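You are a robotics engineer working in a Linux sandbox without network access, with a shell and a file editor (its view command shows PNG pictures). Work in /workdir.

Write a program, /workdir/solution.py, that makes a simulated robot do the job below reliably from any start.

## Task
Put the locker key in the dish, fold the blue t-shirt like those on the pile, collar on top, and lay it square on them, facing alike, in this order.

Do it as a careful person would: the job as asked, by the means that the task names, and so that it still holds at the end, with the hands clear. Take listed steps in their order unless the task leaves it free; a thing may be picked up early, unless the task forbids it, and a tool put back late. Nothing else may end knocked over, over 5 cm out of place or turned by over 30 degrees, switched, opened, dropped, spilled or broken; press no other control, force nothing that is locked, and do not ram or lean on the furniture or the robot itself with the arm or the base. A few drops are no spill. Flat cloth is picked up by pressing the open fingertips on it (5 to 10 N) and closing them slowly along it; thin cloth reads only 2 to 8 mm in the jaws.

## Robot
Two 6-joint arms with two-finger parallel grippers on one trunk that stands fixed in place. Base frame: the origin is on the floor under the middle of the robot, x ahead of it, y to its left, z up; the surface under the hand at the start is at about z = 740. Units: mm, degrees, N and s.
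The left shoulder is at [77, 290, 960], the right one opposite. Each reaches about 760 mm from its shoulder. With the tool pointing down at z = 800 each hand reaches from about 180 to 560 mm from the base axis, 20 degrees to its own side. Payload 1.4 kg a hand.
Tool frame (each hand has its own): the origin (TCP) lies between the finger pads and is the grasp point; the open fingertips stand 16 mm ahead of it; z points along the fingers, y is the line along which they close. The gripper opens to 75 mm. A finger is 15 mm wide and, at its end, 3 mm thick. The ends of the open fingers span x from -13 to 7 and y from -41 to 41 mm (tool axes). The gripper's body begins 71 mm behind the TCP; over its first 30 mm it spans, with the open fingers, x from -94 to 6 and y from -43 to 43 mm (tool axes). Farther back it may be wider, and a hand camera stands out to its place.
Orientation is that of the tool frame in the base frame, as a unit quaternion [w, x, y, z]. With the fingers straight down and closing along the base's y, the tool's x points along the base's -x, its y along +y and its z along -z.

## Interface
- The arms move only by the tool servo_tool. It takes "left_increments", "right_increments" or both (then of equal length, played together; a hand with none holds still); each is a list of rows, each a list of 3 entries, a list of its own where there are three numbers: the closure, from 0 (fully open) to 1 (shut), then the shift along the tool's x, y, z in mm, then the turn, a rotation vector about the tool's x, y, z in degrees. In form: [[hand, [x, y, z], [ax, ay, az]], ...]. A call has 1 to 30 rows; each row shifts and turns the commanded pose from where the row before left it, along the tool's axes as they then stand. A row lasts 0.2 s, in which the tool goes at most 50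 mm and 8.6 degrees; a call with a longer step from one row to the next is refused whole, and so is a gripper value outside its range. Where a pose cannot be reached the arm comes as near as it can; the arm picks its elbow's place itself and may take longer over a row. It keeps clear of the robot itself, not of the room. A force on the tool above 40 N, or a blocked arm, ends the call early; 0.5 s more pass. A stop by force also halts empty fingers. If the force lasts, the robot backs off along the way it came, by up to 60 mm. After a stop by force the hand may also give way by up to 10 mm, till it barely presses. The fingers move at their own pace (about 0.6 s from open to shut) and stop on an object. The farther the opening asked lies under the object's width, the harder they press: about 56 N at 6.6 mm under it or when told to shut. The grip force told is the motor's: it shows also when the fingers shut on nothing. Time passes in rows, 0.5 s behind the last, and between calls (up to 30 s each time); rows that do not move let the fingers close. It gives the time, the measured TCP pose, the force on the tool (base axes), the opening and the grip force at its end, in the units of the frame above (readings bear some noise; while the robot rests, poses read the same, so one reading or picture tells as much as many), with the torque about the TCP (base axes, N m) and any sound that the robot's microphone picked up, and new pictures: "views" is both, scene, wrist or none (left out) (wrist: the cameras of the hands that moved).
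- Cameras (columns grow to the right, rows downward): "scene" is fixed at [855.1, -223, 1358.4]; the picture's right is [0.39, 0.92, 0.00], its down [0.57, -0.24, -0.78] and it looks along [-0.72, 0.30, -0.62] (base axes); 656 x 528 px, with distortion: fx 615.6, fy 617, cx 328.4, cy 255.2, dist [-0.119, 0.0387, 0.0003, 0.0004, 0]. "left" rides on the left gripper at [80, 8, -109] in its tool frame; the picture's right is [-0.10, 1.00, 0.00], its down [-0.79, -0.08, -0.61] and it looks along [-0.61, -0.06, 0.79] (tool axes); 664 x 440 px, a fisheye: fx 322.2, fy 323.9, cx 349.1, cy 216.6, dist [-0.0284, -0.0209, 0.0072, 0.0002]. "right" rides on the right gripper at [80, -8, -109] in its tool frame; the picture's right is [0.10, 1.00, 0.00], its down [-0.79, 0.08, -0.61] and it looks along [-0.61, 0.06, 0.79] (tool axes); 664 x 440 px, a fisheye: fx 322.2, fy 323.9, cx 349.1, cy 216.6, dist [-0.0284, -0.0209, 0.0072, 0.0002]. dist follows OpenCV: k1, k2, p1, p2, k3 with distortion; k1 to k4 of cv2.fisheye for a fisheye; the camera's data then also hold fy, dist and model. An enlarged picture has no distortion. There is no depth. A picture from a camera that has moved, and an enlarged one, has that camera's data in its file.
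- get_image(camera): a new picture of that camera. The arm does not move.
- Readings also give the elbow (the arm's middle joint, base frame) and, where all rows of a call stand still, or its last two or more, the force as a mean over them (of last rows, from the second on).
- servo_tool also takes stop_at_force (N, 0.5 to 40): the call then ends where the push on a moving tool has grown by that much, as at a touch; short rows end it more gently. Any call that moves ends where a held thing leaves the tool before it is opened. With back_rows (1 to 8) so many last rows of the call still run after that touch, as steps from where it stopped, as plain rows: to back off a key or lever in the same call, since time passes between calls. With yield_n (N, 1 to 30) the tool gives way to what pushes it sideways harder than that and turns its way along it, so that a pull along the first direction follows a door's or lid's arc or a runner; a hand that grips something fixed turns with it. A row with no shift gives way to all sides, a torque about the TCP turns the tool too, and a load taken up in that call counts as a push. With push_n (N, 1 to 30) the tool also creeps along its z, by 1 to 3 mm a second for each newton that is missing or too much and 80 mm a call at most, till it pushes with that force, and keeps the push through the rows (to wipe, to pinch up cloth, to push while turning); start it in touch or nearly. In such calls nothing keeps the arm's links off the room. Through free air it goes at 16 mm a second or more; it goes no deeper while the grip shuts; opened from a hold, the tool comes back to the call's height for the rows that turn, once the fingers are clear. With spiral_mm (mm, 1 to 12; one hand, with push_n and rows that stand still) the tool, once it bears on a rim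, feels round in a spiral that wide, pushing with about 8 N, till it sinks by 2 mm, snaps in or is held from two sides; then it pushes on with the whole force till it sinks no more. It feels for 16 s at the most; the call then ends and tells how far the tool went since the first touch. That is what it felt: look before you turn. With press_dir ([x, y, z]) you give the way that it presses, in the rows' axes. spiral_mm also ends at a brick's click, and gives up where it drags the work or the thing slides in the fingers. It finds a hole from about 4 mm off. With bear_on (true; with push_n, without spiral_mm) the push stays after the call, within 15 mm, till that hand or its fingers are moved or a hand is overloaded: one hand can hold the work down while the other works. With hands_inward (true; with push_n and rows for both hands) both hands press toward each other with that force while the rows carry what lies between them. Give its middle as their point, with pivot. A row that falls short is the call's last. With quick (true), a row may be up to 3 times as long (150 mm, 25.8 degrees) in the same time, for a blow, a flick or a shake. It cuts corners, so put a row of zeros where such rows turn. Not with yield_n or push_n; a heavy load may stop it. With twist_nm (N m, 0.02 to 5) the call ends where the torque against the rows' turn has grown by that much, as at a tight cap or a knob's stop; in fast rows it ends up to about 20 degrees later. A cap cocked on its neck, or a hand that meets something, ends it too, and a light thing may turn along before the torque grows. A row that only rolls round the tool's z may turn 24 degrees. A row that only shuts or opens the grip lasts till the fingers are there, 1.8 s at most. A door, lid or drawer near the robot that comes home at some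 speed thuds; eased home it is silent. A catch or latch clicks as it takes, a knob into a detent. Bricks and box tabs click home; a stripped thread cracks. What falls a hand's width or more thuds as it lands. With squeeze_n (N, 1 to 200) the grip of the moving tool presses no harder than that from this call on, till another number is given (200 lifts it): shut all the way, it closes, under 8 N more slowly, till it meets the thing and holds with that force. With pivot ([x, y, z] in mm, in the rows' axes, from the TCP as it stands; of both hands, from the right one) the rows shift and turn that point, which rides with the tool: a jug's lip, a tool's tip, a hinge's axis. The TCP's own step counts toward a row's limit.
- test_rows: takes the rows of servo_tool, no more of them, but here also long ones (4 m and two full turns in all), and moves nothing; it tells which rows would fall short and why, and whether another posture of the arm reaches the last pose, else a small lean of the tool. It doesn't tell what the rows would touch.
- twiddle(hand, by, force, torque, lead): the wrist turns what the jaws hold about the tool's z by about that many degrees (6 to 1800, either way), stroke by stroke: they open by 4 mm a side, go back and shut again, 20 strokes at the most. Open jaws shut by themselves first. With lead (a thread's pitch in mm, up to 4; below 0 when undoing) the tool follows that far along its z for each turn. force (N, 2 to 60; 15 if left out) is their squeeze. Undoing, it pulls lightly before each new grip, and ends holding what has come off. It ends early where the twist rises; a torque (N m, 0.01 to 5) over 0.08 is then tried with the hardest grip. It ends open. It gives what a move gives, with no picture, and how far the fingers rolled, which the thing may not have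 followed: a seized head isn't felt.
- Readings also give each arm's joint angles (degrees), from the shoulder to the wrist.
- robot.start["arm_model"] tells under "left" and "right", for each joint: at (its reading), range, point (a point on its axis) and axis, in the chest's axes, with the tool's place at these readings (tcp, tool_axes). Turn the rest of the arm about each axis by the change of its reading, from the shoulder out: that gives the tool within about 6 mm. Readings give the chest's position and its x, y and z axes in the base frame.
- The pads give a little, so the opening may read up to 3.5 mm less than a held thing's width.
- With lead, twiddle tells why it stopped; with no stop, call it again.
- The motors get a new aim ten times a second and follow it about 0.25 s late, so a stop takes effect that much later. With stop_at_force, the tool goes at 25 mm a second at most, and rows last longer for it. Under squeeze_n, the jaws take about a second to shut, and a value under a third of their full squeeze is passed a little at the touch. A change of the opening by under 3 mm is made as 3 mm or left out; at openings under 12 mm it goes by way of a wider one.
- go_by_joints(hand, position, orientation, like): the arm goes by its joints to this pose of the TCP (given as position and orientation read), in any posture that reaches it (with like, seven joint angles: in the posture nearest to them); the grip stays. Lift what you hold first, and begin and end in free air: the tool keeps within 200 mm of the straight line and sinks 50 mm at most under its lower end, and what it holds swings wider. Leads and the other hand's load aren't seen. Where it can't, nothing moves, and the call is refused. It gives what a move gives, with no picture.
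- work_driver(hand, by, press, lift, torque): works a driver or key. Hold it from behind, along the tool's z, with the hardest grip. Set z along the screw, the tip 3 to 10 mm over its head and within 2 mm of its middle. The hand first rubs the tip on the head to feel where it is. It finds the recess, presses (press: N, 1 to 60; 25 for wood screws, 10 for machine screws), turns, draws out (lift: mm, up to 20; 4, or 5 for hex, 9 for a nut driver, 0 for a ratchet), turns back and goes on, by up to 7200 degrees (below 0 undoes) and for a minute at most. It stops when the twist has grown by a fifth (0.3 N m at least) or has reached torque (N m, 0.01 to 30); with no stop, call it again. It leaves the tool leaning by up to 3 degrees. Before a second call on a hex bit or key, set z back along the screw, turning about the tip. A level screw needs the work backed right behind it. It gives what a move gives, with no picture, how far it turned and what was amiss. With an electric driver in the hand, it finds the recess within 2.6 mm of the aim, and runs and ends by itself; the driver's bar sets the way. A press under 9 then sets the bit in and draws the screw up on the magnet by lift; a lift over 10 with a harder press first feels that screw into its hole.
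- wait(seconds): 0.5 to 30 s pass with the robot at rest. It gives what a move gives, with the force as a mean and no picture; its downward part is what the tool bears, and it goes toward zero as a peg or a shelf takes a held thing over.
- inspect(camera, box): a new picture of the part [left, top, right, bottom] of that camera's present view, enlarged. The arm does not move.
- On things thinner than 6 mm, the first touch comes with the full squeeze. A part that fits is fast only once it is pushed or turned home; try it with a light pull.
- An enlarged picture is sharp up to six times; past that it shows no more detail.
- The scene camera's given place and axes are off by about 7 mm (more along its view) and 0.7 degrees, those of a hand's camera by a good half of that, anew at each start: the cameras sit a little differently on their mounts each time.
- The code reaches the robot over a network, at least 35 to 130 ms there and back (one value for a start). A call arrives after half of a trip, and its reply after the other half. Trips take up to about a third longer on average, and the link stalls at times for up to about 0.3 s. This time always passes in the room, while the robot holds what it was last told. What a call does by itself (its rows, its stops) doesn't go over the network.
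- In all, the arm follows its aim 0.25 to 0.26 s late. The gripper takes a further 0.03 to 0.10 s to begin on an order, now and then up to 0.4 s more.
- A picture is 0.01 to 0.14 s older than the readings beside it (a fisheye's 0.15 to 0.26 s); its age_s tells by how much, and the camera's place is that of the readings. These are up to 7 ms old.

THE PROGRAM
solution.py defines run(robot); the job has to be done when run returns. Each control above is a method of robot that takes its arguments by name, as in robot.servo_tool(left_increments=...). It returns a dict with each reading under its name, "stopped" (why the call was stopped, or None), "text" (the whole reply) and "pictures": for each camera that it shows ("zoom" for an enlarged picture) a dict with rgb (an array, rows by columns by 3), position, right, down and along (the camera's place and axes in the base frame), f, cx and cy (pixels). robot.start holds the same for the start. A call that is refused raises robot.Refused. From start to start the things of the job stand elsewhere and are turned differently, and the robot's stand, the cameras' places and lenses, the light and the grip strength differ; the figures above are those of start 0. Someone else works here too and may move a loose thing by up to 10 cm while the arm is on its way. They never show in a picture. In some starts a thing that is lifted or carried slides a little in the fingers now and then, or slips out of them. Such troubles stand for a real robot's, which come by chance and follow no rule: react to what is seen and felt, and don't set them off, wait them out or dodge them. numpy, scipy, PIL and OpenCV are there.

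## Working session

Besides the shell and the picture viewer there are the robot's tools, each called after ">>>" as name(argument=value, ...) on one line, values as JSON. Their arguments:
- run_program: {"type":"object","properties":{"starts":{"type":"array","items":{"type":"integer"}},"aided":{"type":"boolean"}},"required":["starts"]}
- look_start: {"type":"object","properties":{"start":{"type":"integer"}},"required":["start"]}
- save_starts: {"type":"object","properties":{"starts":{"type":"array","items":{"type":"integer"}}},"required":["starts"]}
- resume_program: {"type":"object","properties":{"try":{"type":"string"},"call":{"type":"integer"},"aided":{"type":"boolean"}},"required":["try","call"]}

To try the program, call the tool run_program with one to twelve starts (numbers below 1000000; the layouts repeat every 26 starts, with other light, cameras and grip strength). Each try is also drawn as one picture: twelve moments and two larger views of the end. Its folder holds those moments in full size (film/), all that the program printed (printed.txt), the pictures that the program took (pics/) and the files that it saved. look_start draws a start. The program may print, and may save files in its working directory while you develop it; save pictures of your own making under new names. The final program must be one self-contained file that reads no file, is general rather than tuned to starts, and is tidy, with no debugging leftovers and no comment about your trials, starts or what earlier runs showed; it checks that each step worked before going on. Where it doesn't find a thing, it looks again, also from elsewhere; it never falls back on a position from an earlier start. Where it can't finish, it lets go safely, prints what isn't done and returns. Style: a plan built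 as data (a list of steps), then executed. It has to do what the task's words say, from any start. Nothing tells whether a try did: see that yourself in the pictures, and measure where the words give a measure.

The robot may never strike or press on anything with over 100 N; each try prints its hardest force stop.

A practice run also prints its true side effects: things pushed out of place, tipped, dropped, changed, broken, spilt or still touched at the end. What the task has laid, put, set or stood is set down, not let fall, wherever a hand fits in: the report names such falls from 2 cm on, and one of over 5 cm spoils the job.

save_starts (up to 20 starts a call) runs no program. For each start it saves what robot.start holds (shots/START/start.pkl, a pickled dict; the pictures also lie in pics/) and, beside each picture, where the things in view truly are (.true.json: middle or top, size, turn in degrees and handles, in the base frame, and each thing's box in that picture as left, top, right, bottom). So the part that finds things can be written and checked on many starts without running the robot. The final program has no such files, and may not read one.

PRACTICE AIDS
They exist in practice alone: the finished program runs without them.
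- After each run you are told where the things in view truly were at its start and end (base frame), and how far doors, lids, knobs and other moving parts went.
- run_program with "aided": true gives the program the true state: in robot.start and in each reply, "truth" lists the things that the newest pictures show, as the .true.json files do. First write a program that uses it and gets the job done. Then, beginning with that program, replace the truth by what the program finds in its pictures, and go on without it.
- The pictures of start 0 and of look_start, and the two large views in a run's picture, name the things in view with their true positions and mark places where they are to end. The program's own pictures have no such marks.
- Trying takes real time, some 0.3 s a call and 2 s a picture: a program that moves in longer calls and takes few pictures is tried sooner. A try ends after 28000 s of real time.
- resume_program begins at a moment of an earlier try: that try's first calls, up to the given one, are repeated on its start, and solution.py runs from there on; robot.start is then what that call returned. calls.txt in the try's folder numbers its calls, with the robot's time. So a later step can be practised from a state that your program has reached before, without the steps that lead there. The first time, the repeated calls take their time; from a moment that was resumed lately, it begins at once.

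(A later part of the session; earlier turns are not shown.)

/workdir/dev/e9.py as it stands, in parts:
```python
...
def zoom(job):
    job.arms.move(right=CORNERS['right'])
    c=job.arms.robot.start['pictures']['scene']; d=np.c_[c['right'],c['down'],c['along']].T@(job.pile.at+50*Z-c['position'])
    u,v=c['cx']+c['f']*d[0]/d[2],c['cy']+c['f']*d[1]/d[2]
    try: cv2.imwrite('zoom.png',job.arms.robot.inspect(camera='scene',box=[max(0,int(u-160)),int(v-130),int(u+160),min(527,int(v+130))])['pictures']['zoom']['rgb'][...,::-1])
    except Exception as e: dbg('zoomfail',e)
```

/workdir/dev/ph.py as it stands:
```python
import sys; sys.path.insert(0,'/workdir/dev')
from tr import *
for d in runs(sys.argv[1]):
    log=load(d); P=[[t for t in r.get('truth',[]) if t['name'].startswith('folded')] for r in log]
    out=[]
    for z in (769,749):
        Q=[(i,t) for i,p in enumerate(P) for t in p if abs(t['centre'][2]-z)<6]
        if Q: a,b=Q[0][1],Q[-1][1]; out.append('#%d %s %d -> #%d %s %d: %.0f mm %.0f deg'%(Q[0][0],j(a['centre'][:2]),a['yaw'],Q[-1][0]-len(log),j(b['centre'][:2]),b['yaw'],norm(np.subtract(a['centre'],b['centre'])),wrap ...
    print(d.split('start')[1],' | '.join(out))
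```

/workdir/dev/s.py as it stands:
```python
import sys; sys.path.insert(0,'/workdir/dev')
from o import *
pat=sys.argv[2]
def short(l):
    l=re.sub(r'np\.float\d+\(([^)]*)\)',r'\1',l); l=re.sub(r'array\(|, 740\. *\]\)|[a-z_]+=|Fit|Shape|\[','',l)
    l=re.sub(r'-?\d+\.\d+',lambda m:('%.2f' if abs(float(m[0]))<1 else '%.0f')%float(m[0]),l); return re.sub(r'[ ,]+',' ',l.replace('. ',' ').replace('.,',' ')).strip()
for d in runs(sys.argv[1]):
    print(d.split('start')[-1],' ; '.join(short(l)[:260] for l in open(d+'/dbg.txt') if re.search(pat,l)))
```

>>> run_program(starts=[1249,1257,1260,1270,1258,1262,1263,1268,1252,1251,1274,1276], aided=true)

```text
start 1249: the program ran to its end; ended at 458 s after 174 calls; force stops 0; side effects: none; picture: runs/038_start1249/film.png
truly, at the start (base frame, mm): locker key middle [396.0, -120.0, 748.0], turned 91.0 degrees; dish top [476.0, 432.0, 744.0], turned -119.0 degrees; blue t-shirt middle [567.0, 16.0, 755.0], its own corners (two of the hem, then the upper outer ends) [[748.0, 304.0, 742.0], [387.0, 276.0, 742.0], [472.0, 12.0, 741.0], [661.0, 31.0, 741.0]], the middle of its top edge [553.0, -71.0, 772.0], 39% lying open; dish middle [476.0, 432.0, 752.0], turned -119.0 degrees; folded blue t-shirt middle [557.0, -435.0, 769.0], turned -92.0 degrees; folded blue t-shirt middle [574.0, -445.0, 749.0], turned -94.0 degrees
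truly, at the end (base frame, mm): locker key middle [457.0, 508.0, 752.0], turned 168.0 degrees; dish top [451.0, 478.0, 744.0], turned -117.0 degrees; blue t-shirt middle [544.0, -457.0, 791.0], its own corners (two of the hem, then the upper outer ends) [[653.0, -455.0, 781.0], [670.0, -548.0, 783.0], [600.0, -438.0, 799.0], [584.0, -475.0, 782.0]], the middle of its top edge [737.0, -462.0, 781.0], 30% lying open
Could not put the dish back: the dish does not come where it should.
Could not put the dish back: the dish does not come where it should.
Not done: put the dish back.

start 1257: the program ran to its end; ended at 453 s after 172 calls; force stops 0; side effects: none; picture: runs/038_start1257/film.png
truly, at the start (base frame, mm): locker key middle [435.0, -188.0, 748.0], turned 86.0 degrees; dish top [456.0, 374.0, 744.0], turned -128.0 degrees; blue t-shirt middle [567.0, 16.0, 755.0], its own corners (two of the hem, then the upper outer ends) [[748.0, 304.0, 742.0], [387.0, 276.0, 742.0], [472.0, 12.0, 741.0], [661.0, 31.0, 741.0]], the middle of its top edge [553.0, -71.0, 772.0], 39% lying open; dish middle [456.0, 374.0, 752.0], turned -128.0 degrees; folded blue t-shirt middle [566.0, -418.0, 769.0], turned -80.0 degrees; folded blue t-shirt middle [582.0, -414.0, 749.0], turned -83.0 degrees
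truly, at the end (base frame, mm): locker key middle [445.0, 372.0, 752.0], turned 157.0 degrees; dish top [446.0, 378.0, 744.0], turned -127.0 degrees; blue t-shirt middle [553.0, -439.0, 790.0], its own corners (two of the hem, then the upper outer ends) [[653.0, -404.0, 784.0], [682.0, -518.0, 782.0], [592.0, -423.0, 784.0], [622.0, -474.0, 780.0]], the middle of its top edge [748.0, -410.0, 781.0], 32% lying open
Done.

start 1260: the program ran to its end; ended at 365 s after 133 calls; force stops 0; side effects: none; picture: runs/038_start1260/film.png
truly, at the start (base frame, mm): locker key middle [392.0, -179.0, 748.0], turned 34.0 degrees; dish top [454.0, 433.0, 744.0], turned -121.0 degrees; blue t-shirt middle [517.0, 16.0, 755.0], its own corners (two of the hem, then the upper outer ends) [[698.0, 304.0, 742.0], [337.0, 276.0, 742.0], [422.0, 12.0, 741.0], [611.0, 31.0, 741.0]], the middle of its top edge [503.0, -71.0, 772.0], 39% lying open; folded blue t-shirt middle [514.0, -426.0, 769.0], turned -82.0 degrees; folded blue t-shirt middle [530.0, -423.0, 749.0], turned -84.0 degrees; dish middle [454.0, 433.0, 752.0], turned -121.0 degrees
truly, at the end (base frame, mm): locker key middle [454.0, 449.0, 752.0], turned 156.0 degrees; dish top [453.0, 443.0, 744.0], turned -123.0 degrees; blue t-shirt middle [507.0, -438.0, 792.0], its own corners (two of the hem, then the upper outer ends) [[658.0, -396.0, 781.0], [640.0, -506.0, 781.0], [558.0, -397.0, 787.0], [539.0, -468.0, 783.0]], the middle of its top edge [683.0, -437.0, 781.0], 28% lying open
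Done.

start 1270: the program ran to its end; ended at 364 s after 134 calls; force stops 0; side effects: none; picture: runs/038_start1270/film.png
truly, at the start (base frame, mm): locker key middle [291.0, -192.0, 748.0], turned 66.0 degrees; dish top [380.0, 447.0, 744.0], turned -77.0 degrees; blue t-shirt middle [467.0, 16.0, 755.0], its own corners (two of the hem, then the upper outer ends) [[648.0, 304.0, 742.0], [287.0, 276.0, 742.0], [372.0, 12.0, 741.0], [561.0, 31.0, 741.0]], the middle of its top edge [453.0, -71.0, 772.0], 39% lying open; dish middle [380.0, 447.0, 752.0], turned -77.0 degrees
truly, at the end (base frame, mm): locker key middle [379.0, 455.0, 752.0], turned 160.0 degrees; dish top [379.0, 454.0, 744.0], turned -78.0 degrees; blue t-shirt middle [458.0, -425.0, 791.0], its own corners (two of the hem, then the upper outer ends) [[587.0, -440.0, 781.0], [600.0, -540.0, 781.0], [495.0, -413.0, 788.0], [507.0, -468.0, 780.0]], the middle of its top edge [640.0, -449.0, 781.0], 29% lying open
Done.

start 1258: the program ran to its end; ended at 722 s after 299 calls; force stops 2, the hardest at 40 N; side effects: none; picture: runs/038_start1258/film.png
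truly, at the start (base frame, mm): locker key middle [404.0, -329.0, 748.0], turned 101.0 degrees; dish top [443.0, 231.0, 744.0], turned -91.0 degrees; blue t-shirt middle [517.0, -134.0, 755.0], its own corners (two of the hem, then the upper outer ends) [[698.0, 154.0, 742.0], [337.0, 126.0, 742.0], [422.0, -138.0, 741.0], [611.0, -119.0, 741.0]], the middle of its top edge [503.0, -221.0, 772.0], 39% lying open; dish middle [443.0, 231.0, 752.0], turned -91.0 degrees
truly, at the end (base frame, mm): locker key middle [456.0, 230.0, 752.0], turned -102.0 degrees; dish top [449.0, 243.0, 744.0], turned -89.0 degrees; blue t-shirt middle [587.0, -619.0, 791.0], its own corners (two of the hem, then the upper outer ends) [[719.0, -577.0, 781.0], [730.0, -716.0, 781.0], [645.0, -603.0, 782.0], [591.0, -644.0, 785.0]], the middle of its top edge [764.0, -624.0, 781.0], 29% lying open
Could not put the pile back: the pile does not come where it should.
Could not put the pile back: the pile does not come where it should.
Not done: put the pile back.

start 1262: the program ran to its end; ended at 370 s after 139 calls; force stops 0; side effects: none; picture: runs/038_start1262/film.png
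truly, at the start (base frame, mm): locker key middle [284.0, -292.0, 748.0], turned 101.0 degrees; dish top [279.0, 343.0, 744.0], turned -88.0 degrees; blue t-shirt middle [417.0, -84.0, 755.0], its own corners (two of the hem, then the upper outer ends) [[598.0, 204.0, 742.0], [237.0, 176.0, 742.0], [322.0, -88.0, 741.0], [511.0, -69.0, 741.0]], the middle of its top edge [403.0, -171.0, 772.0], 39% lying open; dish middle [279.0, 343.0, 752.0], turned -88.0 degrees
truly, at the end (base frame, mm): locker key middle [274.0, 354.0, 752.0], turned -111.0 degrees; dish top [281.0, 353.0, 744.0], turned -87.0 degrees; blue t-shirt middle [506.0, -543.0, 791.0], its own corners (two of the hem, then the upper outer ends) [[645.0, -560.0, 781.0], [629.0, -656.0, 780.0], [549.0, -529.0, 787.0], [538.0, -595.0, 784.0]], the middle of its top edge [678.0, -591.0, 781.0], 29% lying open
Done.

start 1263: the program ran to its end; ended at 405 s after 155 calls; force stops 0; side effects: none; picture: runs/038_start1263/film.png
truly, at the start (base frame, mm): locker key middle [269.0, -183.0, 748.0], turned 41.0 degrees; dish top [319.0, 377.0, 744.0], turned -122.0 degrees; blue t-shirt middle [417.0, 16.0, 755.0], its own corners (two of the hem, then the upper outer ends) [[598.0, 304.0, 742.0], [237.0, 276.0, 742.0], [322.0, 12.0, 741.0], [511.0, 31.0, 741.0]], the middle of its top edge [403.0, -71.0, 772.0], 39% lying open; dish middle [319.0, 377.0, 752.0], turned -122.0 degrees
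truly, at the end (base frame, mm): locker key middle [305.0, 378.0, 752.0], turned 151.0 degrees; dish top [316.0, 380.0, 744.0], turned -121.0 degrees; blue t-shirt middle [496.0, -431.0, 792.0], its own corners (two of the hem, then the upper outer ends) [[593.0, -461.0, 781.0], [641.0, -504.0, 782.0], [538.0, -416.0, 789.0], [534.0, -445.0, 785.0]], the middle of its top edge [689.0, -405.0, 781.0], 30% lying open
Done.

start 1268: the program ran to its end; ended at 360 s after 131 calls; force stops 0; side effects: none; picture: runs/038_start1268/film.png
truly, at the start (base frame, mm): locker key middle [343.0, -171.0, 748.0], turned 64.0 degrees; dish top [427.0, 377.0, 744.0], turned -120.0 degrees; blue t-shirt middle [517.0, 16.0, 755.0], its own corners (two of the hem, then the upper outer ends) [[698.0, 304.0, 742.0], [337.0, 276.0, 742.0], [422.0, 12.0, 741.0], [611.0, 31.0, 741.0]], the middle of its top edge [503.0, -71.0, 772.0], 39% lying open; dish middle [427.0, 377.0, 752.0], turned -120.0 degrees
truly, at the end (base frame, mm): locker key middle [423.0, 393.0, 752.0], turned 148.0 degrees; dish top [427.0, 388.0, 744.0], turned -119.0 degrees; blue t-shirt middle [537.0, -429.0, 791.0], its own corners (two of the hem, then the upper outer ends) [[679.0, -389.0, 781.0], [681.0, -504.0, 780.0], [579.0, -421.0, 780.0], [562.0, -434.0, 781.0]], the middle of its top edge [712.0, -439.0, 784.0], 30% lying open
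Done.

start 1252: the program ran to its end; ended at 400 s after 152 calls; force stops 0; side effects: none; picture: runs/038_start1252/film.png
truly, at the start (base frame, mm): locker key middle [389.0, -299.0, 748.0], turned 89.0 degrees; dish top [459.0, 266.0, 744.0], turned -112.0 degrees; blue t-shirt middle [517.0, -84.0, 755.0], its own corners (two of the hem, then the upper outer ends) [[698.0, 204.0, 742.0], [337.0, 176.0, 742.0], [422.0, -88.0, 741.0], [611.0, -69.0, 741.0]], the middle of its top edge [503.0, -171.0, 772.0], 39% lying open; dish middle [459.0, 266.0, 752.0], turned -112.0 degrees
truly, at the end (base frame, mm): locker key middle [462.0, 278.0, 752.0], turned 133.0 degrees; dish top [467.0, 274.0, 744.0], turned -111.0 degrees; blue t-shirt middle [562.0, -559.0, 791.0], its own corners (two of the hem, then the upper outer ends) [[709.0, -516.0, 781.0], [696.0, -656.0, 783.0], [603.0, -548.0, 784.0], [617.0, -599.0, 785.0]], the middle of its top edge [740.0, -560.0, 776.0], 29% lying open
Done.

start 1251: the program ran to its end; ended at 376 s after 136 calls; force stops 0; side effects: none; picture: runs/038_start1251/film.png
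truly, at the start (base frame, mm): locker key middle [339.0, -194.0, 748.0], turned 101.0 degrees; dish top [479.0, 390.0, 744.0], turned -88.0 degrees; blue t-shirt middle [467.0, 16.0, 755.0], its own corners (two of the hem, then the upper outer ends) [[648.0, 304.0, 742.0], [287.0, 276.0, 742.0], [372.0, 12.0, 741.0], [561.0, 31.0, 741.0]], the middle of its top edge [453.0, -71.0, 772.0], 39% lying open; dish middle [479.0, 390.0, 752.0], turned -88.0 degrees
truly, at the end (base frame, mm): locker key middle [476.0, 379.0, 752.0], turned 177.0 degrees; dish top [478.0, 390.0, 744.0], turned -87.0 degrees; blue t-shirt middle [544.0, -468.0, 791.0], its own corners (two of the hem, then the upper outer ends) [[635.0, -473.0, 785.0], [667.0, -559.0, 789.0], [601.0, -456.0, 792.0], [624.0, -514.0, 780.0]], the middle of its top edge [736.0, -439.0, 781.0], 31% lying open
Done.

start 1274: the program ran to its end; ended at 788 s after 329 calls; force stops 2, the hardest at 40 N; side effects: none; picture: runs/038_start1274/film.png
truly, at the start (base frame, mm): locker key middle [303.0, -184.0, 748.0], turned 86.0 degrees; dish top [340.0, 257.0, 744.0], turned -86.0 degrees; blue t-shirt middle [467.0, -84.0, 755.0], its own corners (two of the hem, then the upper outer ends) [[648.0, 204.0, 742.0], [287.0, 176.0, 742.0], [372.0, -88.0, 741.0], [561.0, -69.0, 741.0]], the middle of its top edge [453.0, -171.0, 772.0], 39% lying open; dish middle [340.0, 257.0, 752.0], turned -86.0 degrees
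truly, at the end (base frame, mm): locker key middle [331.0, 256.0, 752.0], turned 152.0 degrees; dish top [339.0, 258.0, 744.0], turned -87.0 degrees; blue t-shirt middle [501.0, -566.0, 792.0], its own corners (two of the hem, then the upper outer ends) [[613.0, -574.0, 781.0], [628.0, -635.0, 781.0], [553.0, -542.0, 796.0], [538.0, -601.0, 780.0]], the middle of its top edge [684.0, -569.0, 781.0], 29% lying open
Could not put the pile back: the pile does not come where it should.
Could not put the pile back: the pile does not come where it should.
Not done: put the pile back.

start 1276: the program ran to its end; ended at 381 s after 138 calls; force stops 0; side effects: none; picture: runs/038_start1276/film.png
truly, at the start (base frame, mm): locker key middle [317.0, -45.0, 748.0], turned 85.0 degrees; dish top [401.0, 455.0, 744.0], turned -107.0 degrees; blue t-shirt middle [467.0, 66.0, 755.0], its own corners (two of the hem, then the upper outer ends) [[648.0, 354.0, 742.0], [287.0, 326.0, 742.0], [372.0, 62.0, 741.0], [561.0, 81.0, 741.0]], the middle of its top edge [453.0, -21.0, 772.0], 39% lying open; dish middle [401.0, 455.0, 752.0], turned -107.0 degrees
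truly, at the end (base frame, mm): locker key middle [399.0, 459.0, 752.0], turned 168.0 degrees; dish top [400.0, 461.0, 744.0], turned -108.0 degrees; blue t-shirt middle [483.0, -371.0, 792.0], its own corners (two of the hem, then the upper outer ends) [[591.0, -362.0, 781.0], [590.0, -497.0, 793.0], [534.0, -368.0, 787.0], [538.0, -416.0, 780.0]], the middle of its top edge [669.0, -368.0, 781.0], 30% lying open
Done.
```

```bash
cd /workdir && python3 dev/s.py 038 'TROUBLE|STOP|UNREACH' | cut -c1-220; python3 dev/tr.py 038 f | grep -v laid0; python3 dev/ph.py 038
```

```text
1249 TROUBLE the dish does not come where it should ; TROUBLE the dish does not come where it should
1251 
1252 
1257 
1258 STOP the arm stopped: stopped in row 3 (right hand): the force on the tool passed its limit at 40 N (the readings are from after the stop); the commanded pose is now the measured one ; TROUBLE the pile does not come
1260 
1262 
1263 UNREACH 366 -508 789])] ; UNREACH 336 -84 1336])]
1268 UNREACH 372 -168 788 ])]
1270 
1274 TROUBLE the pile does not come where it should ; STOP the arm stopped: stopped in row 2 (right hand): the force on the tool passed its limit at 40 N (the readings are from after the stop); the commanded pose is now 
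1276 
1249 laid -199,127 -172,-142 135,-141 149,136 | neck 165,8,41 | top 47 hem 81,104
1251 laid -192,117 -168,-150 142,-154 172,133 | neck 175,1,41 | top 39 hem 71,95
1252 laid -157,134 -157,-126 154,-151 157,152 | neck 174,-7,41 | top 50 hem 146,131
1257 laid -196,129 -184,-153 140,-152 150,133 | neck 167,-10,41 | top 48 hem 73,87
1258 laid -185,152 -179,-130 142,-142 110,151 | neck 147,1,41 | top 46 hem 98,115
1260 laid -130,153 -172,-129 139,-144 157,127 | neck 164,-8,41 | top 54 hem 142,116
1262 laid -137,151 -166,-129 149,-146 158,139 | neck 169,-7,41 | top 50 hem 132,138
1263 laid -174,120 -175,-133 143,-144 169,119 | neck 174,-3,41 | top 42 hem 75,116
1268 laid -170,168 -175,-128 137,-147 155,129 | neck 156,-7,46 | top 40 hem 122,125
1270 laid -168,129 -177,-138 137,-142 144,136 | neck 157,-8,41 | top 50 hem 102,126
1274 laid -178,144 -170,-134 134,-142 142,136 | neck 153,-3,41 | top 46 hem 82,95
1276 laid -147,115 -168,-131 142,-160 164,142 | neck 174,-6,41 | top 60 hem 97,95
1249 #0 557.0,-435.0 -92 -> #-61 568.0,-458.0 -95: 25 mm -3 deg | #0 574.0,-445.0 -94 -> #-61 573.0,-466.0 -103: 21 mm -9 deg
1251 #5 542.0,-453.0 -78 -> #-13 555.0,-456.0 -87: 13 mm -9 deg | #5 558.0,-452.0 -80 -> #-13 565.0,-467.0 -94: 17 mm -14 deg
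1252 #5 548.0,-534.0 -84 -> #-14 552.0,-550.0 -91: 16 mm -7 deg | #5 564.0,-535.0 -87 -> #-14 545.0,-565.0 -98: 36 mm -11 deg
1257 #0 566.0,-418.0 -80 -> #-14 579.0,-421.0 -85: 13 mm -5 deg | #0 582.0,-414.0 -83 -> #-14 592.0,-432.0 -91: 21 mm -8 deg
1258 #5 556.0,-585.0 -98 -> #-14 603.0,-611.0 -94: 54 mm 4 deg | #5 570.0,-596.0 -101 -> #-14 594.0,-616.0 -97: 31 mm 4 deg
1260 #0 514.0,-426.0 -82 -> #-14 519.0,-440.0 -87: 15 mm -5 deg | #0 530.0,-423.0 -84 -> #-14 537.0,-442.0 -90: 20 mm -6 deg
1262 #5 495.0,-542.0 -101 -> #-13 508.0,-544.0 -104: 13 mm -3 deg | #5 509.0,-550.0 -104 -> #-13 505.0,-540.0 -110: 11 mm -6 deg
1263 #5 488.0,-429.0 -73 -> #-13 514.0,-423.0 -84: 27 mm -11 deg | #5 503.0,-432.0 -75 -> #-13 532.0,-417.0 -84: 33 mm -9 deg
1268 #5 553.0,-434.0 -80 -> #-14 554.0,-434.0 -92: 1 mm -12 deg | #5 569.0,-429.0 -83 -> #-14 562.0,-446.0 -99: 18 mm -16 deg
1270 #5 472.0,-413.0 -95 -> #-14 484.0,-424.0 -97: 16 mm -2 deg | #5 488.0,-428.0 -97 -> #-14 498.0,-435.0 -100: 12 mm -3 deg
1274 #5 488.0,-553.0 -84 -> #-15 530.0,-568.0 -89: 45 mm -5 deg | #5 504.0,-553.0 -86 -> #-15 531.0,-564.0 -89: 29 mm -3 deg
1276 #5 475.0,-369.0 -88 -> #-13 494.0,-367.0 -90: 19 mm -2 deg | #5 493.0,-374.0 -90 -> #-13 509.0,-385.0 -98: 19 mm -8 deg
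```

```bash
cd /workdir && python3 - <<'E'
import cv2,glob,numpy as np
ims=[]
for d in sorted(glob.glob('runs/038_*')):
    im=cv2.imread(d+'/zoom.png')
    if im is None: continue
    im=cv2.resize(im,(500,int(500*260/320)),interpolation=cv2.INTER_AREA)
    im=np.clip(im.astype(float)*1.4,0,255).astype('uint8')
    cv2.putText(im,d[-4:],(5,25),0,.8,(0,0,255),2); ims.append(im)
while len(ims)%4: ims.append(0*ims[0])
cv2.imwrite('view/z.png',np.vstack([np.hstack(ims[i:i+4]) for i in range(0,len(ims),4)]))
E
cat dev/push.py; sed -n '/== dish_back/,$p' runs/038_start1249/dbg.txt | cut -c1-200 | head -40
```

```text
# ---------------------------------------------------------------- sliding the pile (points of the table as complex numbers)
FRICTION_RADIUS = 120.
TOP_LEVER = .5              # pressing on top draws the middle of the friction toward the fingers
STAND_OFF = 40.
HAND_HULL = np.array([(x, y * (3 + 22 * t), 16 - 87 * t) for t in (0, .3, .5, .75, 1) for x in (7, -13 - 65 * t) for y in (-1, 1)]
                     + [(x, y * 50, -71) for x in (-94, 6) for y in (-1, 1)]
                     + [(x, y * 28, z) for x, z in ((58, -90), (102, -90), (102, -130)) for y in (-1, 1)])
Push = namedtuple('Push', 'point way lever amount')


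def flat(p):
    return p[0] + 1j * p[1]


def slid(push):
    """How the pile's middle shifts, in the pile's own axes, and how it turns under (arrays of) pushes."""
    turn = push.amount * push.lever * (np.conj(push.point) * push.way).imag / FRICTION_RADIUS ** 2
    return (1 - push.lever) * push.point * (1 - np.exp(1j * turn)) \
        + push.way * push.amount * np.exp(.5j * turn) * np.sinc(turn / 2 / np.pi), turn


def next_pushes(pile, goal, nearest, leftmost, from_top, in_vain):
    """Pushes by the right hand, ranked by how well they and up to two more bring the pile to the goal."""
    a, b = LENGTH / 2, WIDTH / 2
    rim = [(-a + 1j * y, 1) for y in np.linspace(35 - b, b - 35, 5)] \
        + [(x + side * b, -side) for side in (1j, -1j) for x in np.linspace(48 - a, a - 82, 5)]
    spots = [(point, way * np.exp(1j * slant), 1.) for point, way in rim for slant in (-.35, 0, .35)
             if point not in in_vain]
    if from_top:
        spots = [(x, np.exp(1j * np.radians(k)), TOP_LEVER) for x in (50 - a, 0, a - 65) for k in range(0, 360, 15)]
    amounts = np.geomspace(12, 230 if from_top else 130, 10)
    pushes = Push(*(np.array(c) for c in zip(*[(*s, d) for s in spots for d in amounts])))
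    shift, turn = slid(pushes)
    base, corners = flat((60, -300)), [x * a + 1j * y * b for x in (-1, 1) for y in (-1, 1)]

    def outcome(at, angle, effort):
        at, angle, effort = at[:, None], angle[:, None], effort[:, None]
        axis, end, end_axis = np.exp(1j * angle), at + np.exp(1j * angle) * shift, np.exp(1j * (angle + turn))
        bad = (end.real < nearest) | (np.max([(end + end_axis * c).imag for c in corners], 0) > leftmost) | (abs(turn) > (.9 if from_top else .6))
        for middle, ax, back in ((at, axis, STAND_OFF * (not from_top)), (end, end_axis, 0)):
            arm = middle + ax * (pushes.point - back * pushes.way) - base
            inward = -(ax * pushes.way * np.conj(arm)).real / abs(arm)
            bad = bad | (abs(arm) > 660) | (arm.real < 200) | (not from_top) & (abs(arm) + back * -inward > 585 - 75 * inward)
        miss = np.hypot(abs(end - flat(goal.at)), (130 if from_top else 80) * (angle + turn - np.radians(goal.angle)))
        return end, angle + turn, effort + 5 + .04 * pushes.amount + .1 * miss + 1e3 * bad, miss

    states, first = (vec(1) * flat(pile.at), np.radians([pile.angle]), vec(0)), None
    best = np.full(len(shift), np.inf)
    for _ in range(3):
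        *states, miss = outcome(*states)
        cost = states[2] + miss
        first = np.broadcast_to(np.arange(len(shift)) if first is None else first[:, None], cost.shape)
        np.minimum.at(best, first, cost)
        keep = np.argsort(cost, None)[:900]
        states, first = [s.ravel()[keep] for s in states], first.ravel()[keep]
    return [Push(*(c[k] for c in pushes)) for k in np.argsort(best)[:30] if best[k] < 1e3]


def push_path(pile, push, pitch):
    """The places that the fingertips pass, the heading of the push at each, and the pile as it then stands."""
    axis = np.exp(1j * np.radians(pile.angle))
    shift, turn = slid(push)
    rows = int(max(push.amount, abs(shift + (np.exp(1j * turn) - 1) * push.point)) / pitch) + 2
    shift, turn = slid(push._replace(amount=np.linspace(0, push.amount, rows)))
    points = flat(pile.at) + axis * (shift + np.exp(1j * turn) * push.point)
    piles = [pile._replace(at=level(pile.at + vec(s.real, s.imag, 0)), angle=pile.angle + np.degrees(t))
             for s, t in zip(axis * shift, turn)]
    return [vec(p.real, p.imag, TABLE) for p in points], pile.angle + np.degrees(np.angle(push.way) + turn), piles


def room_for_hand(pile, way):
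    """How far the hand stays from a shirt that lies on the pile while the fingertips touch the pile."""
    p, R = tool_pose(way.tip, way.roll, way.lean)
    u, v, h = ((p + HAND_HULL @ R.T - pile.at) @ rot(Z, pile.angle)).T
    aside = np.maximum(abs(u) - LENGTH / 2, abs(v) - WIDTH / 2)
    room = np.maximum(aside - aside[:4].min(), h - 85)[4:] * 30 / h[4:].clip(30, 50)
    return min(room.min(), 2 * (h[4:].min() - 20), 9 * inverse('right', p, R)[1] - 18)


def side_push(pile, push):
    """Way points for a push on the side of the pile, in the hand's roomiest pose, and that room."""
    points, headings, piles = push_path(pile, push, 22)

    def way(k, roll, lean):
        ahead, roll = toward(headings[k]), roll + headings[k] - headings.mean()
        tip = points[k] + 16 * Z - 6 * ahead
        return Way(tip, roll, 1., reaching('right', tip, roll, lean * ahead, spare=11.))

    def room(pose):
        return min(room_for_hand(piles[k], way(k, *pose)) for k in (0, -1))
    pose = max(itertools.product(span(bearing('right', points[len(points) // 2]), 100, 10), (8, 14, 20)),
               key=lambda pose: min(room(pose), 8) - .3 * pose[1])
    ways = [way(k, *pose) for k in range(len(points))]
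    return [ways[0]._replace(tip=ways[0].tip - k * STAND_OFF * toward(headings[0])) for k in (1, .5)] + ways, room(pose)
== dish_back
#110 t=332.4 (4s) l | l [468 483 890] e[-2  0 -2] F[-5 -2 -2] g74.5 | r [ 298 -429 1252] e[ 1 -2  2] F[ 0 -1  1] g75.0  
dish [470. 482. 740.] Fit(at=array([470., 482., 740.]), angle=-30.0, score=0.8370469212532043)
#111 t=334.7 (2s)  | l [496 526 778] e[ 1 -3 16] F[-6 -4  5] g43.5 | r [ 298 -429 1252] e[ 1 -2  2] F[2 0 1] g75.0  
rim [ 0.9 -2.6 16.4]
#112 t=335.9 (1s)  | l [494 524 778] e[-1 -4 16] F[-6 -2  4] g26.5 | r [ 298 -429 1252] e[ 1 -2  2] F[0 1 1] g75.0  
#113 t=336.9 (1s)  | l [494 524 805] e[-1 -4 -7] F[ 3  0 -2] g26.5 | r [ 298 -429 1252] e[ 1 -2  2] F[1 1 1] g75.0  
#114 t=339.3 (2s) l | l [469 483 886] e[ 0  0 -6] F[ 2  1 -1] g75.0 | r [ 298 -429 1252] e[ 1 -2  2] F[2 0 2] g75.0  
dish [470. 482. 799.] Fit(at=array([470., 484., 740.]), angle=-30.0, score=0.8239302635192871)
#115 t=341.6 (1s)  | l [501 540 778] e[ 1 -1 17] F[0 0 6] g43.5 | r [ 298 -429 1252] e[ 1 -2  2] F[0 0 1] g75.0  
rim [ 0.6 -0.2 16.5]
#116 t=342.7 (1s)  | l [502 540 778] e[ 1  0 17] F[-5 -4  3] g26.5 | r [ 298 -429 1252] e[ 1 -2  2] F[2 0 0] g75.0  
#117 t=343.7 (1s)  | l [498 537 799] e[ -3  -3 -13] F[ 1  0 -2] g26.5 | r [ 298 -429 1252] e[ 1 -2  2] F[0 1 1] g75.0  
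#118 t=346.1 (2s) l | l [475 495 884] e[ 0  0 -8] F[4 4 0] g75.0 | r [ 298 -429 1252] e[ 1 -3  2] F[1 0 1] g75.0  
dish [476.  494.4 799. ] Fit(at=array([472., 482., 740.]), angle=-30.0, score=0.8295782804489136)
#119 t=348.4 (2s)  | l [495 519 778] e[ 3  1 16] F[-2 -1  6] g43.0 | r [ 298 -429 1252] e[ 1 -3  2] F[1 2 1] g75.0  
rim [ 3.6  1.4 16.2]
#120 t=349.6 (1s)  | l [494 520 778] e[ 3  2 16] F[1 1 4] g26.2 | r [ 298 -429 1252] e[ 1 -3  2] F[0 0 2] g75.0  
#121 t=350.6 (1s)  | l [485 516 796] e[ -7  -2 -15] F[ 1  0 -2] g26.0 | r [ 298 -429 1252] e[ 1 -3  2] F[1 0 1] g75.0  
#122 t=353.0 (2s) l | l [464 472 884] e[-2 -1 -8] F[ 1  0 -2] g74.8 | r [ 298 -429 1251] e[ 1 -3  2] F[0 1 1] g75.0  
dish [466.  471.6 799. ] Fit(at=array([466., 480., 740.]), angle=-30.0, score=0.795400083065033)
#123 t=355.4 (2s)  | l [496 523 778] e[ 5 -3 17] F[6 2 4] g43.5 | r [ 298 -429 1251] e[ 1 -3  2] F[1 1 0] g75.0  
rim [ 4.5 -2.8 16.6]
#124 t=356.5 (1s)  | l [492 520 778] e[ 1 -6 16] F[-1 -1  4] g26.5 | r [ 298 -429 1251] e[ 1 -3  2] F[ 1 -1  2] g75.0  
#125 t=357.5 (1s)  | l [486 519 796] e[ -5  -8 -15] F[-3 -1 -2] g26.5 | r [ 298 -429 1251] e[ 1 -3  2] F[1 1 1] g75.0  
#126 t=359.9 (3s) l | l [466 481 885] e[ 0  0 -8] F[2 1 0] g75.0 | r [ 298 -429 1252] e[ 1 -3  2] F[0 0 1] g75.0  
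dish [466. 480. 799.] Fit(at=array([466., 480., 740.]), angle=-30.0, score=0.8080059885978699)
#127 t=362.2 (2s)  | l [499 535 778] e[ 1 -2 17] F[-5 -2  3] g43.5 | r [ 298 -429 1252] e[ 1 -3  2] F[1 1 1] g75.0  
rim [ 1.8 -1.7 17. ]
#128 t=363.4 (1s)  | l [496 532 778] e[-1 -4 16] F[-6 -2  3] g26.5 | r [ 298 -429 1252] e[ 1 -3  2] F[1 1 0] g75.0  
#129 t=364.4 (1s)  | l [494 533 802] e[-2 -4 -9] F[10  4 -1] g26.5 | r [ 298 -429 1252] e[ 1 -3  2] F[1 0 0] g75.0  
#130 t=366.8 (3s) l | l [472 493 884] e[ 0  1 -8] F[6 2 1] g75.0 | r [ 298 -429 1252] e[ 1 -3  2] F[1 1 0] g75.0  
dish [472.  490.4 799. ] Fit(at=array([466., 480., 740.]), angle=-30.0, score=0.822184145450592)
#131 t=369.1 (2s)  | l [488 516 776] e[ 2  0 15] F[-3 -1  4] g43.5 | r [ 298 -429 1251] e[ 1 -3  2] F[0 0 1] g75.0  
rim [ 2.3  0.6 14.3]
#132 t=374.9 (5s)  | l [487 515 776] e[ 2 -1 14] F[2 2 7] g35.0 | r [ 298 -429 1251] e[ 1 -3  2] F[0 0 0] g75.0  
#133 t=375.9 (1s)  | l [480 513 797] e[ -5  -3 -14] F[-6 -2 -2] g26.5 | r [ 298 -429 1251] e[ 1 -3  2] F[1 1 0] g75.0  
#134 t=378.3 (3s) l | l [461 472 885] e[ 1  1 -8] F[3 2 0] g75.0 | r [ 298 -429 1251] e[ 1 -3  2] F[1 1 1] g75.0  
dish [460.  469.6 799. ] Fit(at=array([464., 476., 740.]), angle=-27.0, score=0.807504415512085)
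TROUBLE the dish does not come where it should
```

View /workdir/view/z.png

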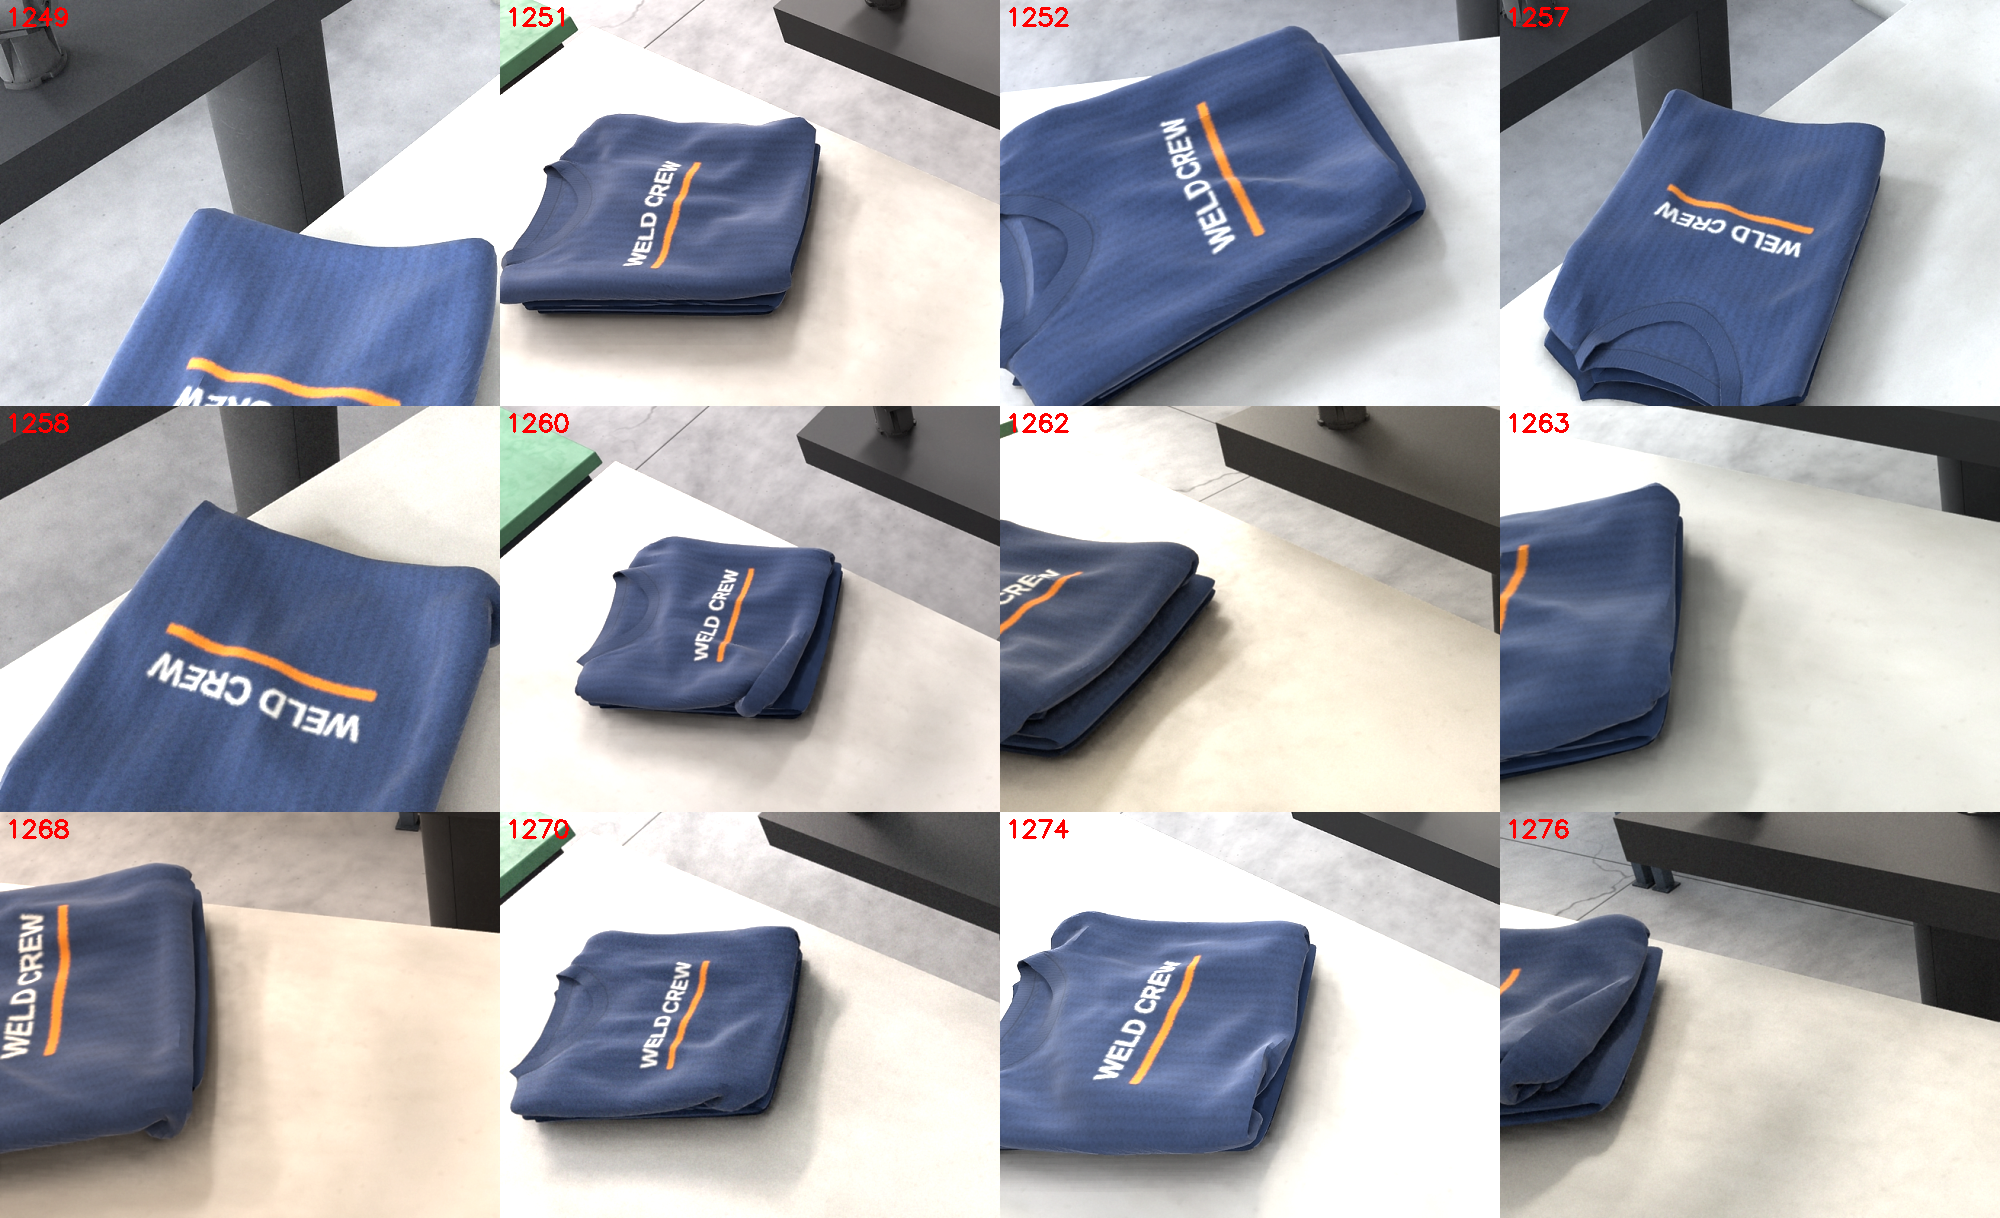

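```bash
cd /workdir && ls runs/037_start1260 runs/037_* -d; ls runs/037_start1260 | head -20; cat dev/pl.py; python3 dev/pl.py 036 037 038; python3 dev/tr.py 037 f | grep -v laid0
```

```text
runs/037_start1249
runs/037_start1251
runs/037_start1252
runs/037_start1253
runs/037_start1256
runs/037_start1257
runs/037_start1258
runs/037_start1260
runs/037_start1260
runs/037_start1262
runs/037_start1263
runs/037_start1268
runs/037_start1270
calls.txt
dbg.txt
film
film.png
log.pkl
pics
printed.txt
solution.py
import sys; sys.path.insert(0,'/workdir/dev')
from tr import *
def tipr(r,h,off):
    p,R=forward(h,joints(r,h)+off[h])[:2]; return p+TIP*R[:,2]
def tipc(r,h,off):
    p,R=forward(h,inverse(h,*r['cmd'][h])[0]+off[h])[:2]; return p+TIP*R[:,2]
for tag in sys.argv[1].split(','):
  for d in runs(tag):
    log=load(d); D={}
    for l in open(d+'/dbg.txt'):
        if l[0]=='#': n=int(l[1:].split()[0])
        for k in ('half ','close','reach','gaps','laid0','mark','choice','inward'):
            if l.startswith(k): D[k.strip()]=nums(l); D['n'+k.strip()]=n
    if 'laid0' not in D: continue
    off=log[-1]['offsets']; f=upper(log,D['nmark']); t=shirt(log,D['nlaid0']); c=np.array([loc(f,p)[:2] for p in t['corners']])
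    t=shirt(log,D['nhalf']); C=np.array(sorted(t['corners'],key=lambda p:p[0])[:2]); C=C[np.argsort(-C[:,1])]
    cf=Fit(level(C.mean(0)),heading(C[0]-C[1])-90,1); g=D['ngaps']
    A,B=(tipr(log[g],h,off) for h in HANDS); top=log[g+2]; T=[tipr(top,h,off) for h in HANDS]; Tc=[tipc(top,h,off) for h in HANDS]
    print(d.split('start')[1],'RL',j(c[0].tolist()),'A',j(loc(cf,A)),'B',j(loc(cf,B)),'len %.0f read+%.0f cmd+%.0f dz %.0f'%(norm(B-A),norm(T[1]-T[0])-norm(B-A),norm(Tc[1]-Tc[0])-norm(B-A),T[0][2]-T[1][2]),'gaps',D['gaps'],[log[g+2][h+'_finger_gap'] for h in HANDS],'ch',j([int(x) for x in D['choice']]),'cr %.0f'%cf.angle,'neck',j(loc(cf,t['neck'])[:2]),'hem',j([loc(cf,p)[0] for p in t['own_corners'][:2]]))
1248 RL -173,127 A 5,-158,11 B 276,-148,9 len 271 read+-7 cmd+-3 dz 2 gaps [5.0, 5.9] [4.2, 5.5] ch -4,25,-4,32 cr -4 neck 345,-9 hem 249,295
1250 RL -171,144 A -1,-139,9 B 275,-139,12 len 276 read+-15 cmd+5 dz -7 gaps [4.0, 5.8] [3.8, 5.2] ch -8,14,-8,28 cr -7 neck 339,-20 hem 292,284
1254 RL -170,131 A 9,-143,10 B 295,-124,10 len 287 read+-18 cmd+5 dz -12 gaps [6.7, 6.2] [5.3, 5.3] ch -5,14,-5,34 cr -8 neck 334,12 hem 306,313
1256 RL -154,150 A 14,-140,10 B 310,-127,12 len 297 read+-23 cmd+-3 dz -15 gaps [5.6, 4.0] [5.2, 3.6] ch -5,14,-5,38 cr -6 neck 338,11 hem 326,314
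1258 RL -153,132 A 4,-142,6 B 298,-137,11 len 293 read+-7 cmd+8 dz -12 gaps [3.8, 7.8] [3.7, 7.2] ch -7,14,-7,32 cr -7 neck 333,5 hem 320,314
1260 RL -132,170 A -2,-148,11 B 274,-127,12 len 277 read+-12 cmd+-3 dz -11 gaps [4.2, 6.1] [3.7, 4.8] ch -3,14,-3,30 cr -6 neck 326,6 hem 327,288
1262 RL -121,140 A -1,-159,11 B 287,-149,10 len 288 read+-19 cmd+-0 dz -13 gaps [3.6, 5.3] [3.3, 5.0] ch -8,14,-8,32 cr -7 neck 333,2 hem 305,293
1266 RL -180,144 A 7,-138,10 B 307,-122,11 len 300 read+-15 cmd+3 dz -20 gaps [6.5, 5.5] [6.0, 5.1] ch -5,14,-5,38 cr -5 neck 324,11 hem 315,332
1268 RL -186,123 A 24,-143,9 B 305,-132,11 len 281 read+-19 cmd+-0 dz -18 gaps [5.6, 4.7] [5.3, 4.3] ch -6,14,-6,32 cr -7 neck 341,1 hem 309,314
1270 RL -115,157 A 11,-148,12 B 305,-117,11 len 295 read+-1 cmd+2 dz 2 gaps [4.0, 4.7] [4.0, 4.3] ch -1,25,-1,38 cr -5 neck 324,3 hem 317,332
1251 laid -198,118 -193,-146 144,-131 145,134 | neck 163,7,41 | top 52 hem 45,55
1252 laid -158,134 -167,-130 148,-139 165,130 | neck 164,-12,44 | top 51 hem 132,119
1253 laid -175,136 -166,-131 152,-142 142,141 | neck 162,-4,41 | top 60 hem 116,120
1256 laid -173,151 -167,-142 149,-135 142,133 | neck 154,-2,41 | top 53 hem 119,107
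1258 laid -158,166 -178,-132 131,-142 169,142 | neck 152,-10,47 | top 39 hem 158,125
1260 laid -130,158 -160,-128 148,-126 151,109 | neck 154,-4,44 | top 60 hem 79,117
1262 laid -159,156 -183,-127 139,-144 162,129 | neck 156,-28,53 | top 41 hem 145,125
1263 laid -175,118 -179,-146 138,-143 154,130 | neck 164,-16,41 | top 58 hem 123,94
1268 laid -169,132 -169,-127 139,-137 145,133 | neck 159,-1,41 | top 47 hem 117,99
```

```bash
cd /workdir && for s in 1258 1274; do sed -n '/== pile_back/,/== dish_back/p' runs/038_start$s/dbg.txt | grep -E '^(push |at |STOP|TROUBLE)' | cut -c1-150 | sed 's/array//g; s/  */ /g' | head -24; echo; done
```

```text
push [-176. 50. -20. 130.] 5.167647639957705 104.95504648780506 [ 3.3 -19.7 0. ]
at (([ 530.5, -467.2, 740. ]), np.float64(-56.86009093271942)) (([ 560.1, -579.2, 740. ]), np.float64(-8.553769830606257))
push [-176. 0. -20. 100.] 0.6913259987969989 72.5223576764861 [ 3.2 -13.6 0. ]
at (([ 586.6, -557.7, 740. ]), np.float64(-34.372756890897364)) (([ 560.1, -579.2, 740. ]), np.float64(-8.553769830606257))
push [-128. 136. -110. 35.] 0.7725173052456865 55.776262462628495 [ 5.4 -6.3 0. ]
at (([ 573.5, -593.9, 740. ]), np.float64(-16.701417144138283)) (([ 560.1, -579.2, 740. ]), np.float64(-8.553769830606257))
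push [-128. -136. 90. 35.] 0.1857909475405516 -106.16558145977866 [11.6 -2.8 0. ]
at (([ 592.7, -560.8, 740. ]), np.float64(-31.6962839994504)) (([ 560.1, -579.2, 740. ]), np.float64(-8.553769830606257))
push [-128. 136. -110. 35.] 0.9600974878120495 64.82737535214301 [ 1.6 -6.1 0. ]
at (([ 577.6, -595.6, 740. ]), np.float64(-13.362285718787838)) (([ 560.1, -579.2, 740. ]), np.float64(-8.553769830606257))
push [-128. -136. 90. 45.] -0.052904872870840336 -101.99784769168606 [19.2 -4.3 0. ]
at (([ 601.3, -553.6, 740. ]), np.float64(-33.98897841008225)) (([ 560.1, -579.2, 740. ]), np.float64(-8.553769830606257))
push [-128. 136. -110. 45.] 0.05181395543177023 51.702825588788926 [ 7.4 -6.5 0. ]
at (([ 584.1, -598.7, 740. ]), np.float64(-9.3961600030403)) (([ 560.1, -579.2, 740. ]), np.float64(-8.553769830606257))
push [-128. -136. 70. 12.] 0.40738035431491015 -104.5303338447506 [27.2 -2. 0. ]
at (([ 590.8, -586.7, 740. ]), np.float64(-14.506896528585974)) (([ 560.1, -579.2, 740. ]), np.float64(-8.553769830606257))
push [ -72. 136. -110. 12.] 6.0090518373450035 80.71948110995781 [ -1.7 -19. 0. ]
STOP the arm stopped: stopped in row 3 (right hand): the force on the tool passed its limit at 40 N (the readings are from after the stop); the comman
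at (([ 591.1, -585.9, 740. ]), np.float64(-14.292947290650378)) (([ 560.1, -579.2, 740. ]), np.float64(-8.553769830606257))
push [ -72. 136. -110. 12.] 6.02697586176378 80.78355124123013 [ -1.6 -19.1 0. ]
at (([ 589.4, -593.2, 740. ]), np.float64(-11.902231671196038)) (([ 560.1, -579.2, 740. ]), np.float64(-8.553769830606257))
TROUBLE the pile does not come where it should
push [ -72. 136. -110. 12.] 6.254631994312958 79.47925107631411 [ -2.9 -19.2 0. ]
at (([ 586.4, -602. , 740. ]), np.float64(-8.501572699522388)) (([ 560.1, -579.2, 740. ]), np.float64(-8.553769830606257))

push [-176. 0. -20. 100.] 4.40704948520784 93.45663650928017 [ 2.4 -19.9 0. ]
at (([ 550.9, -438.1, 740. ]), np.float64(-42.348117821824)) (([ 482.1, -545.3, 740. ]), np.float64(5.108261976472249))
push [-128. 136. -110. 35.] -1.836753846337274 52.65017905583608 [ 4.8 -2.5 0. ]
at (([ 529.3, -466.6, 740. ]), np.float64(-24.026250358329996)) (([ 482.1, -545.3, 740. ]), np.float64(5.108261976472249))
push [ -17. 136. -110. 77.] 0.8657200850144353 72.17727754349986 [ 4.4 -6.4 0. ]
at (([ 495.1, -535.1, 740. ]), np.float64(-6.563179355409066)) (([ 482.1, -545.3, 740. ]), np.float64(5.108261976472249))
push [-128. 136. -110. 16.] 5.718159183351671 74.89238448522052 [ -9. -17.9 0. ]
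at (([ 495.4, -562.5, 740. ]), np.float64(7.607300518068232)) (([ 482.1, -545.3, 740. ]), np.float64(5.108261976472249))
push [-176. -50. 20. 12.] 4.453497120897832 -149.50562123296191 [17.7 9.3 0. ]
at (([ 522.7, -550.5, 740. ]), np.float64(8.885986721039995)) (([ 482.1, -545.3, 740. ]), np.float64(5.108261976472249))
push [ 94. 136. -110. 12.] 4.694682738911702 88.81561303014698 [ 7.1 -15.5 0. ]
at (([ 521.7, -565.2, 740. ]), np.float64(5.520550542549109)) (([ 482.1, -545.3, 740. ]), np.float64(5.108261976472249))
push [ 94. 136. -110. 12.] 4.965018557799432 87.03402668459572 [ 8.2 -16. 0. ]
at (([ 516.3, -584.6, 740. ]), np.float64(-0.9998331554734516)) (([ 482.1, -545.3, 740. ]), np.float64(5.108261976472249))
push [-128. -136. 70. 12.] -3.863755932757141 -89.28217206221947 [13.8 -6.8 0. ]
at (([ 520., -574., 740.]), np.float64(-5.287644377201776)) (([ 482.1, -545.3, 740. ]), np.float64(5.108261976472249))
push [-128. -136. 110. 45.] -3.822939277393948 -93.61625777744777 [ 9.2 -6.3 0. ]
at (([ 523.9, -525.6, 740. ]), np.float64(-32.003241393588645)) (([ 482.1, -545.3, 740. ]), np.float64(5.108261976472249))
push [-128. 136. -110. 45.] 4.128601456762956 62.42975464014371 [-11. -8.6 0. ]
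at (([ 511.8, -574.8, 740. ]), np.float64(-4.167302886241487)) (([ 482.1, -545.3, 740. ]), np.float64(5.108261976472249))
TROUBLE the pile does not come where it should
push [-128. -136. 110. 45.] -2.9847577151579516 -94.69793746650163 [ 7.6 -4.9 0. ]
at (([ 516.3, -525.4, 740. ]), np.float64(-29.61073687593114)) (([ 482.1, -545.3, 740. ]), np.float64(5.108261976472249))
push [-128. 136. -110. 45.] 4.437577933274845 61.27325540453765 [-10.7 -9.1 0. ]
```

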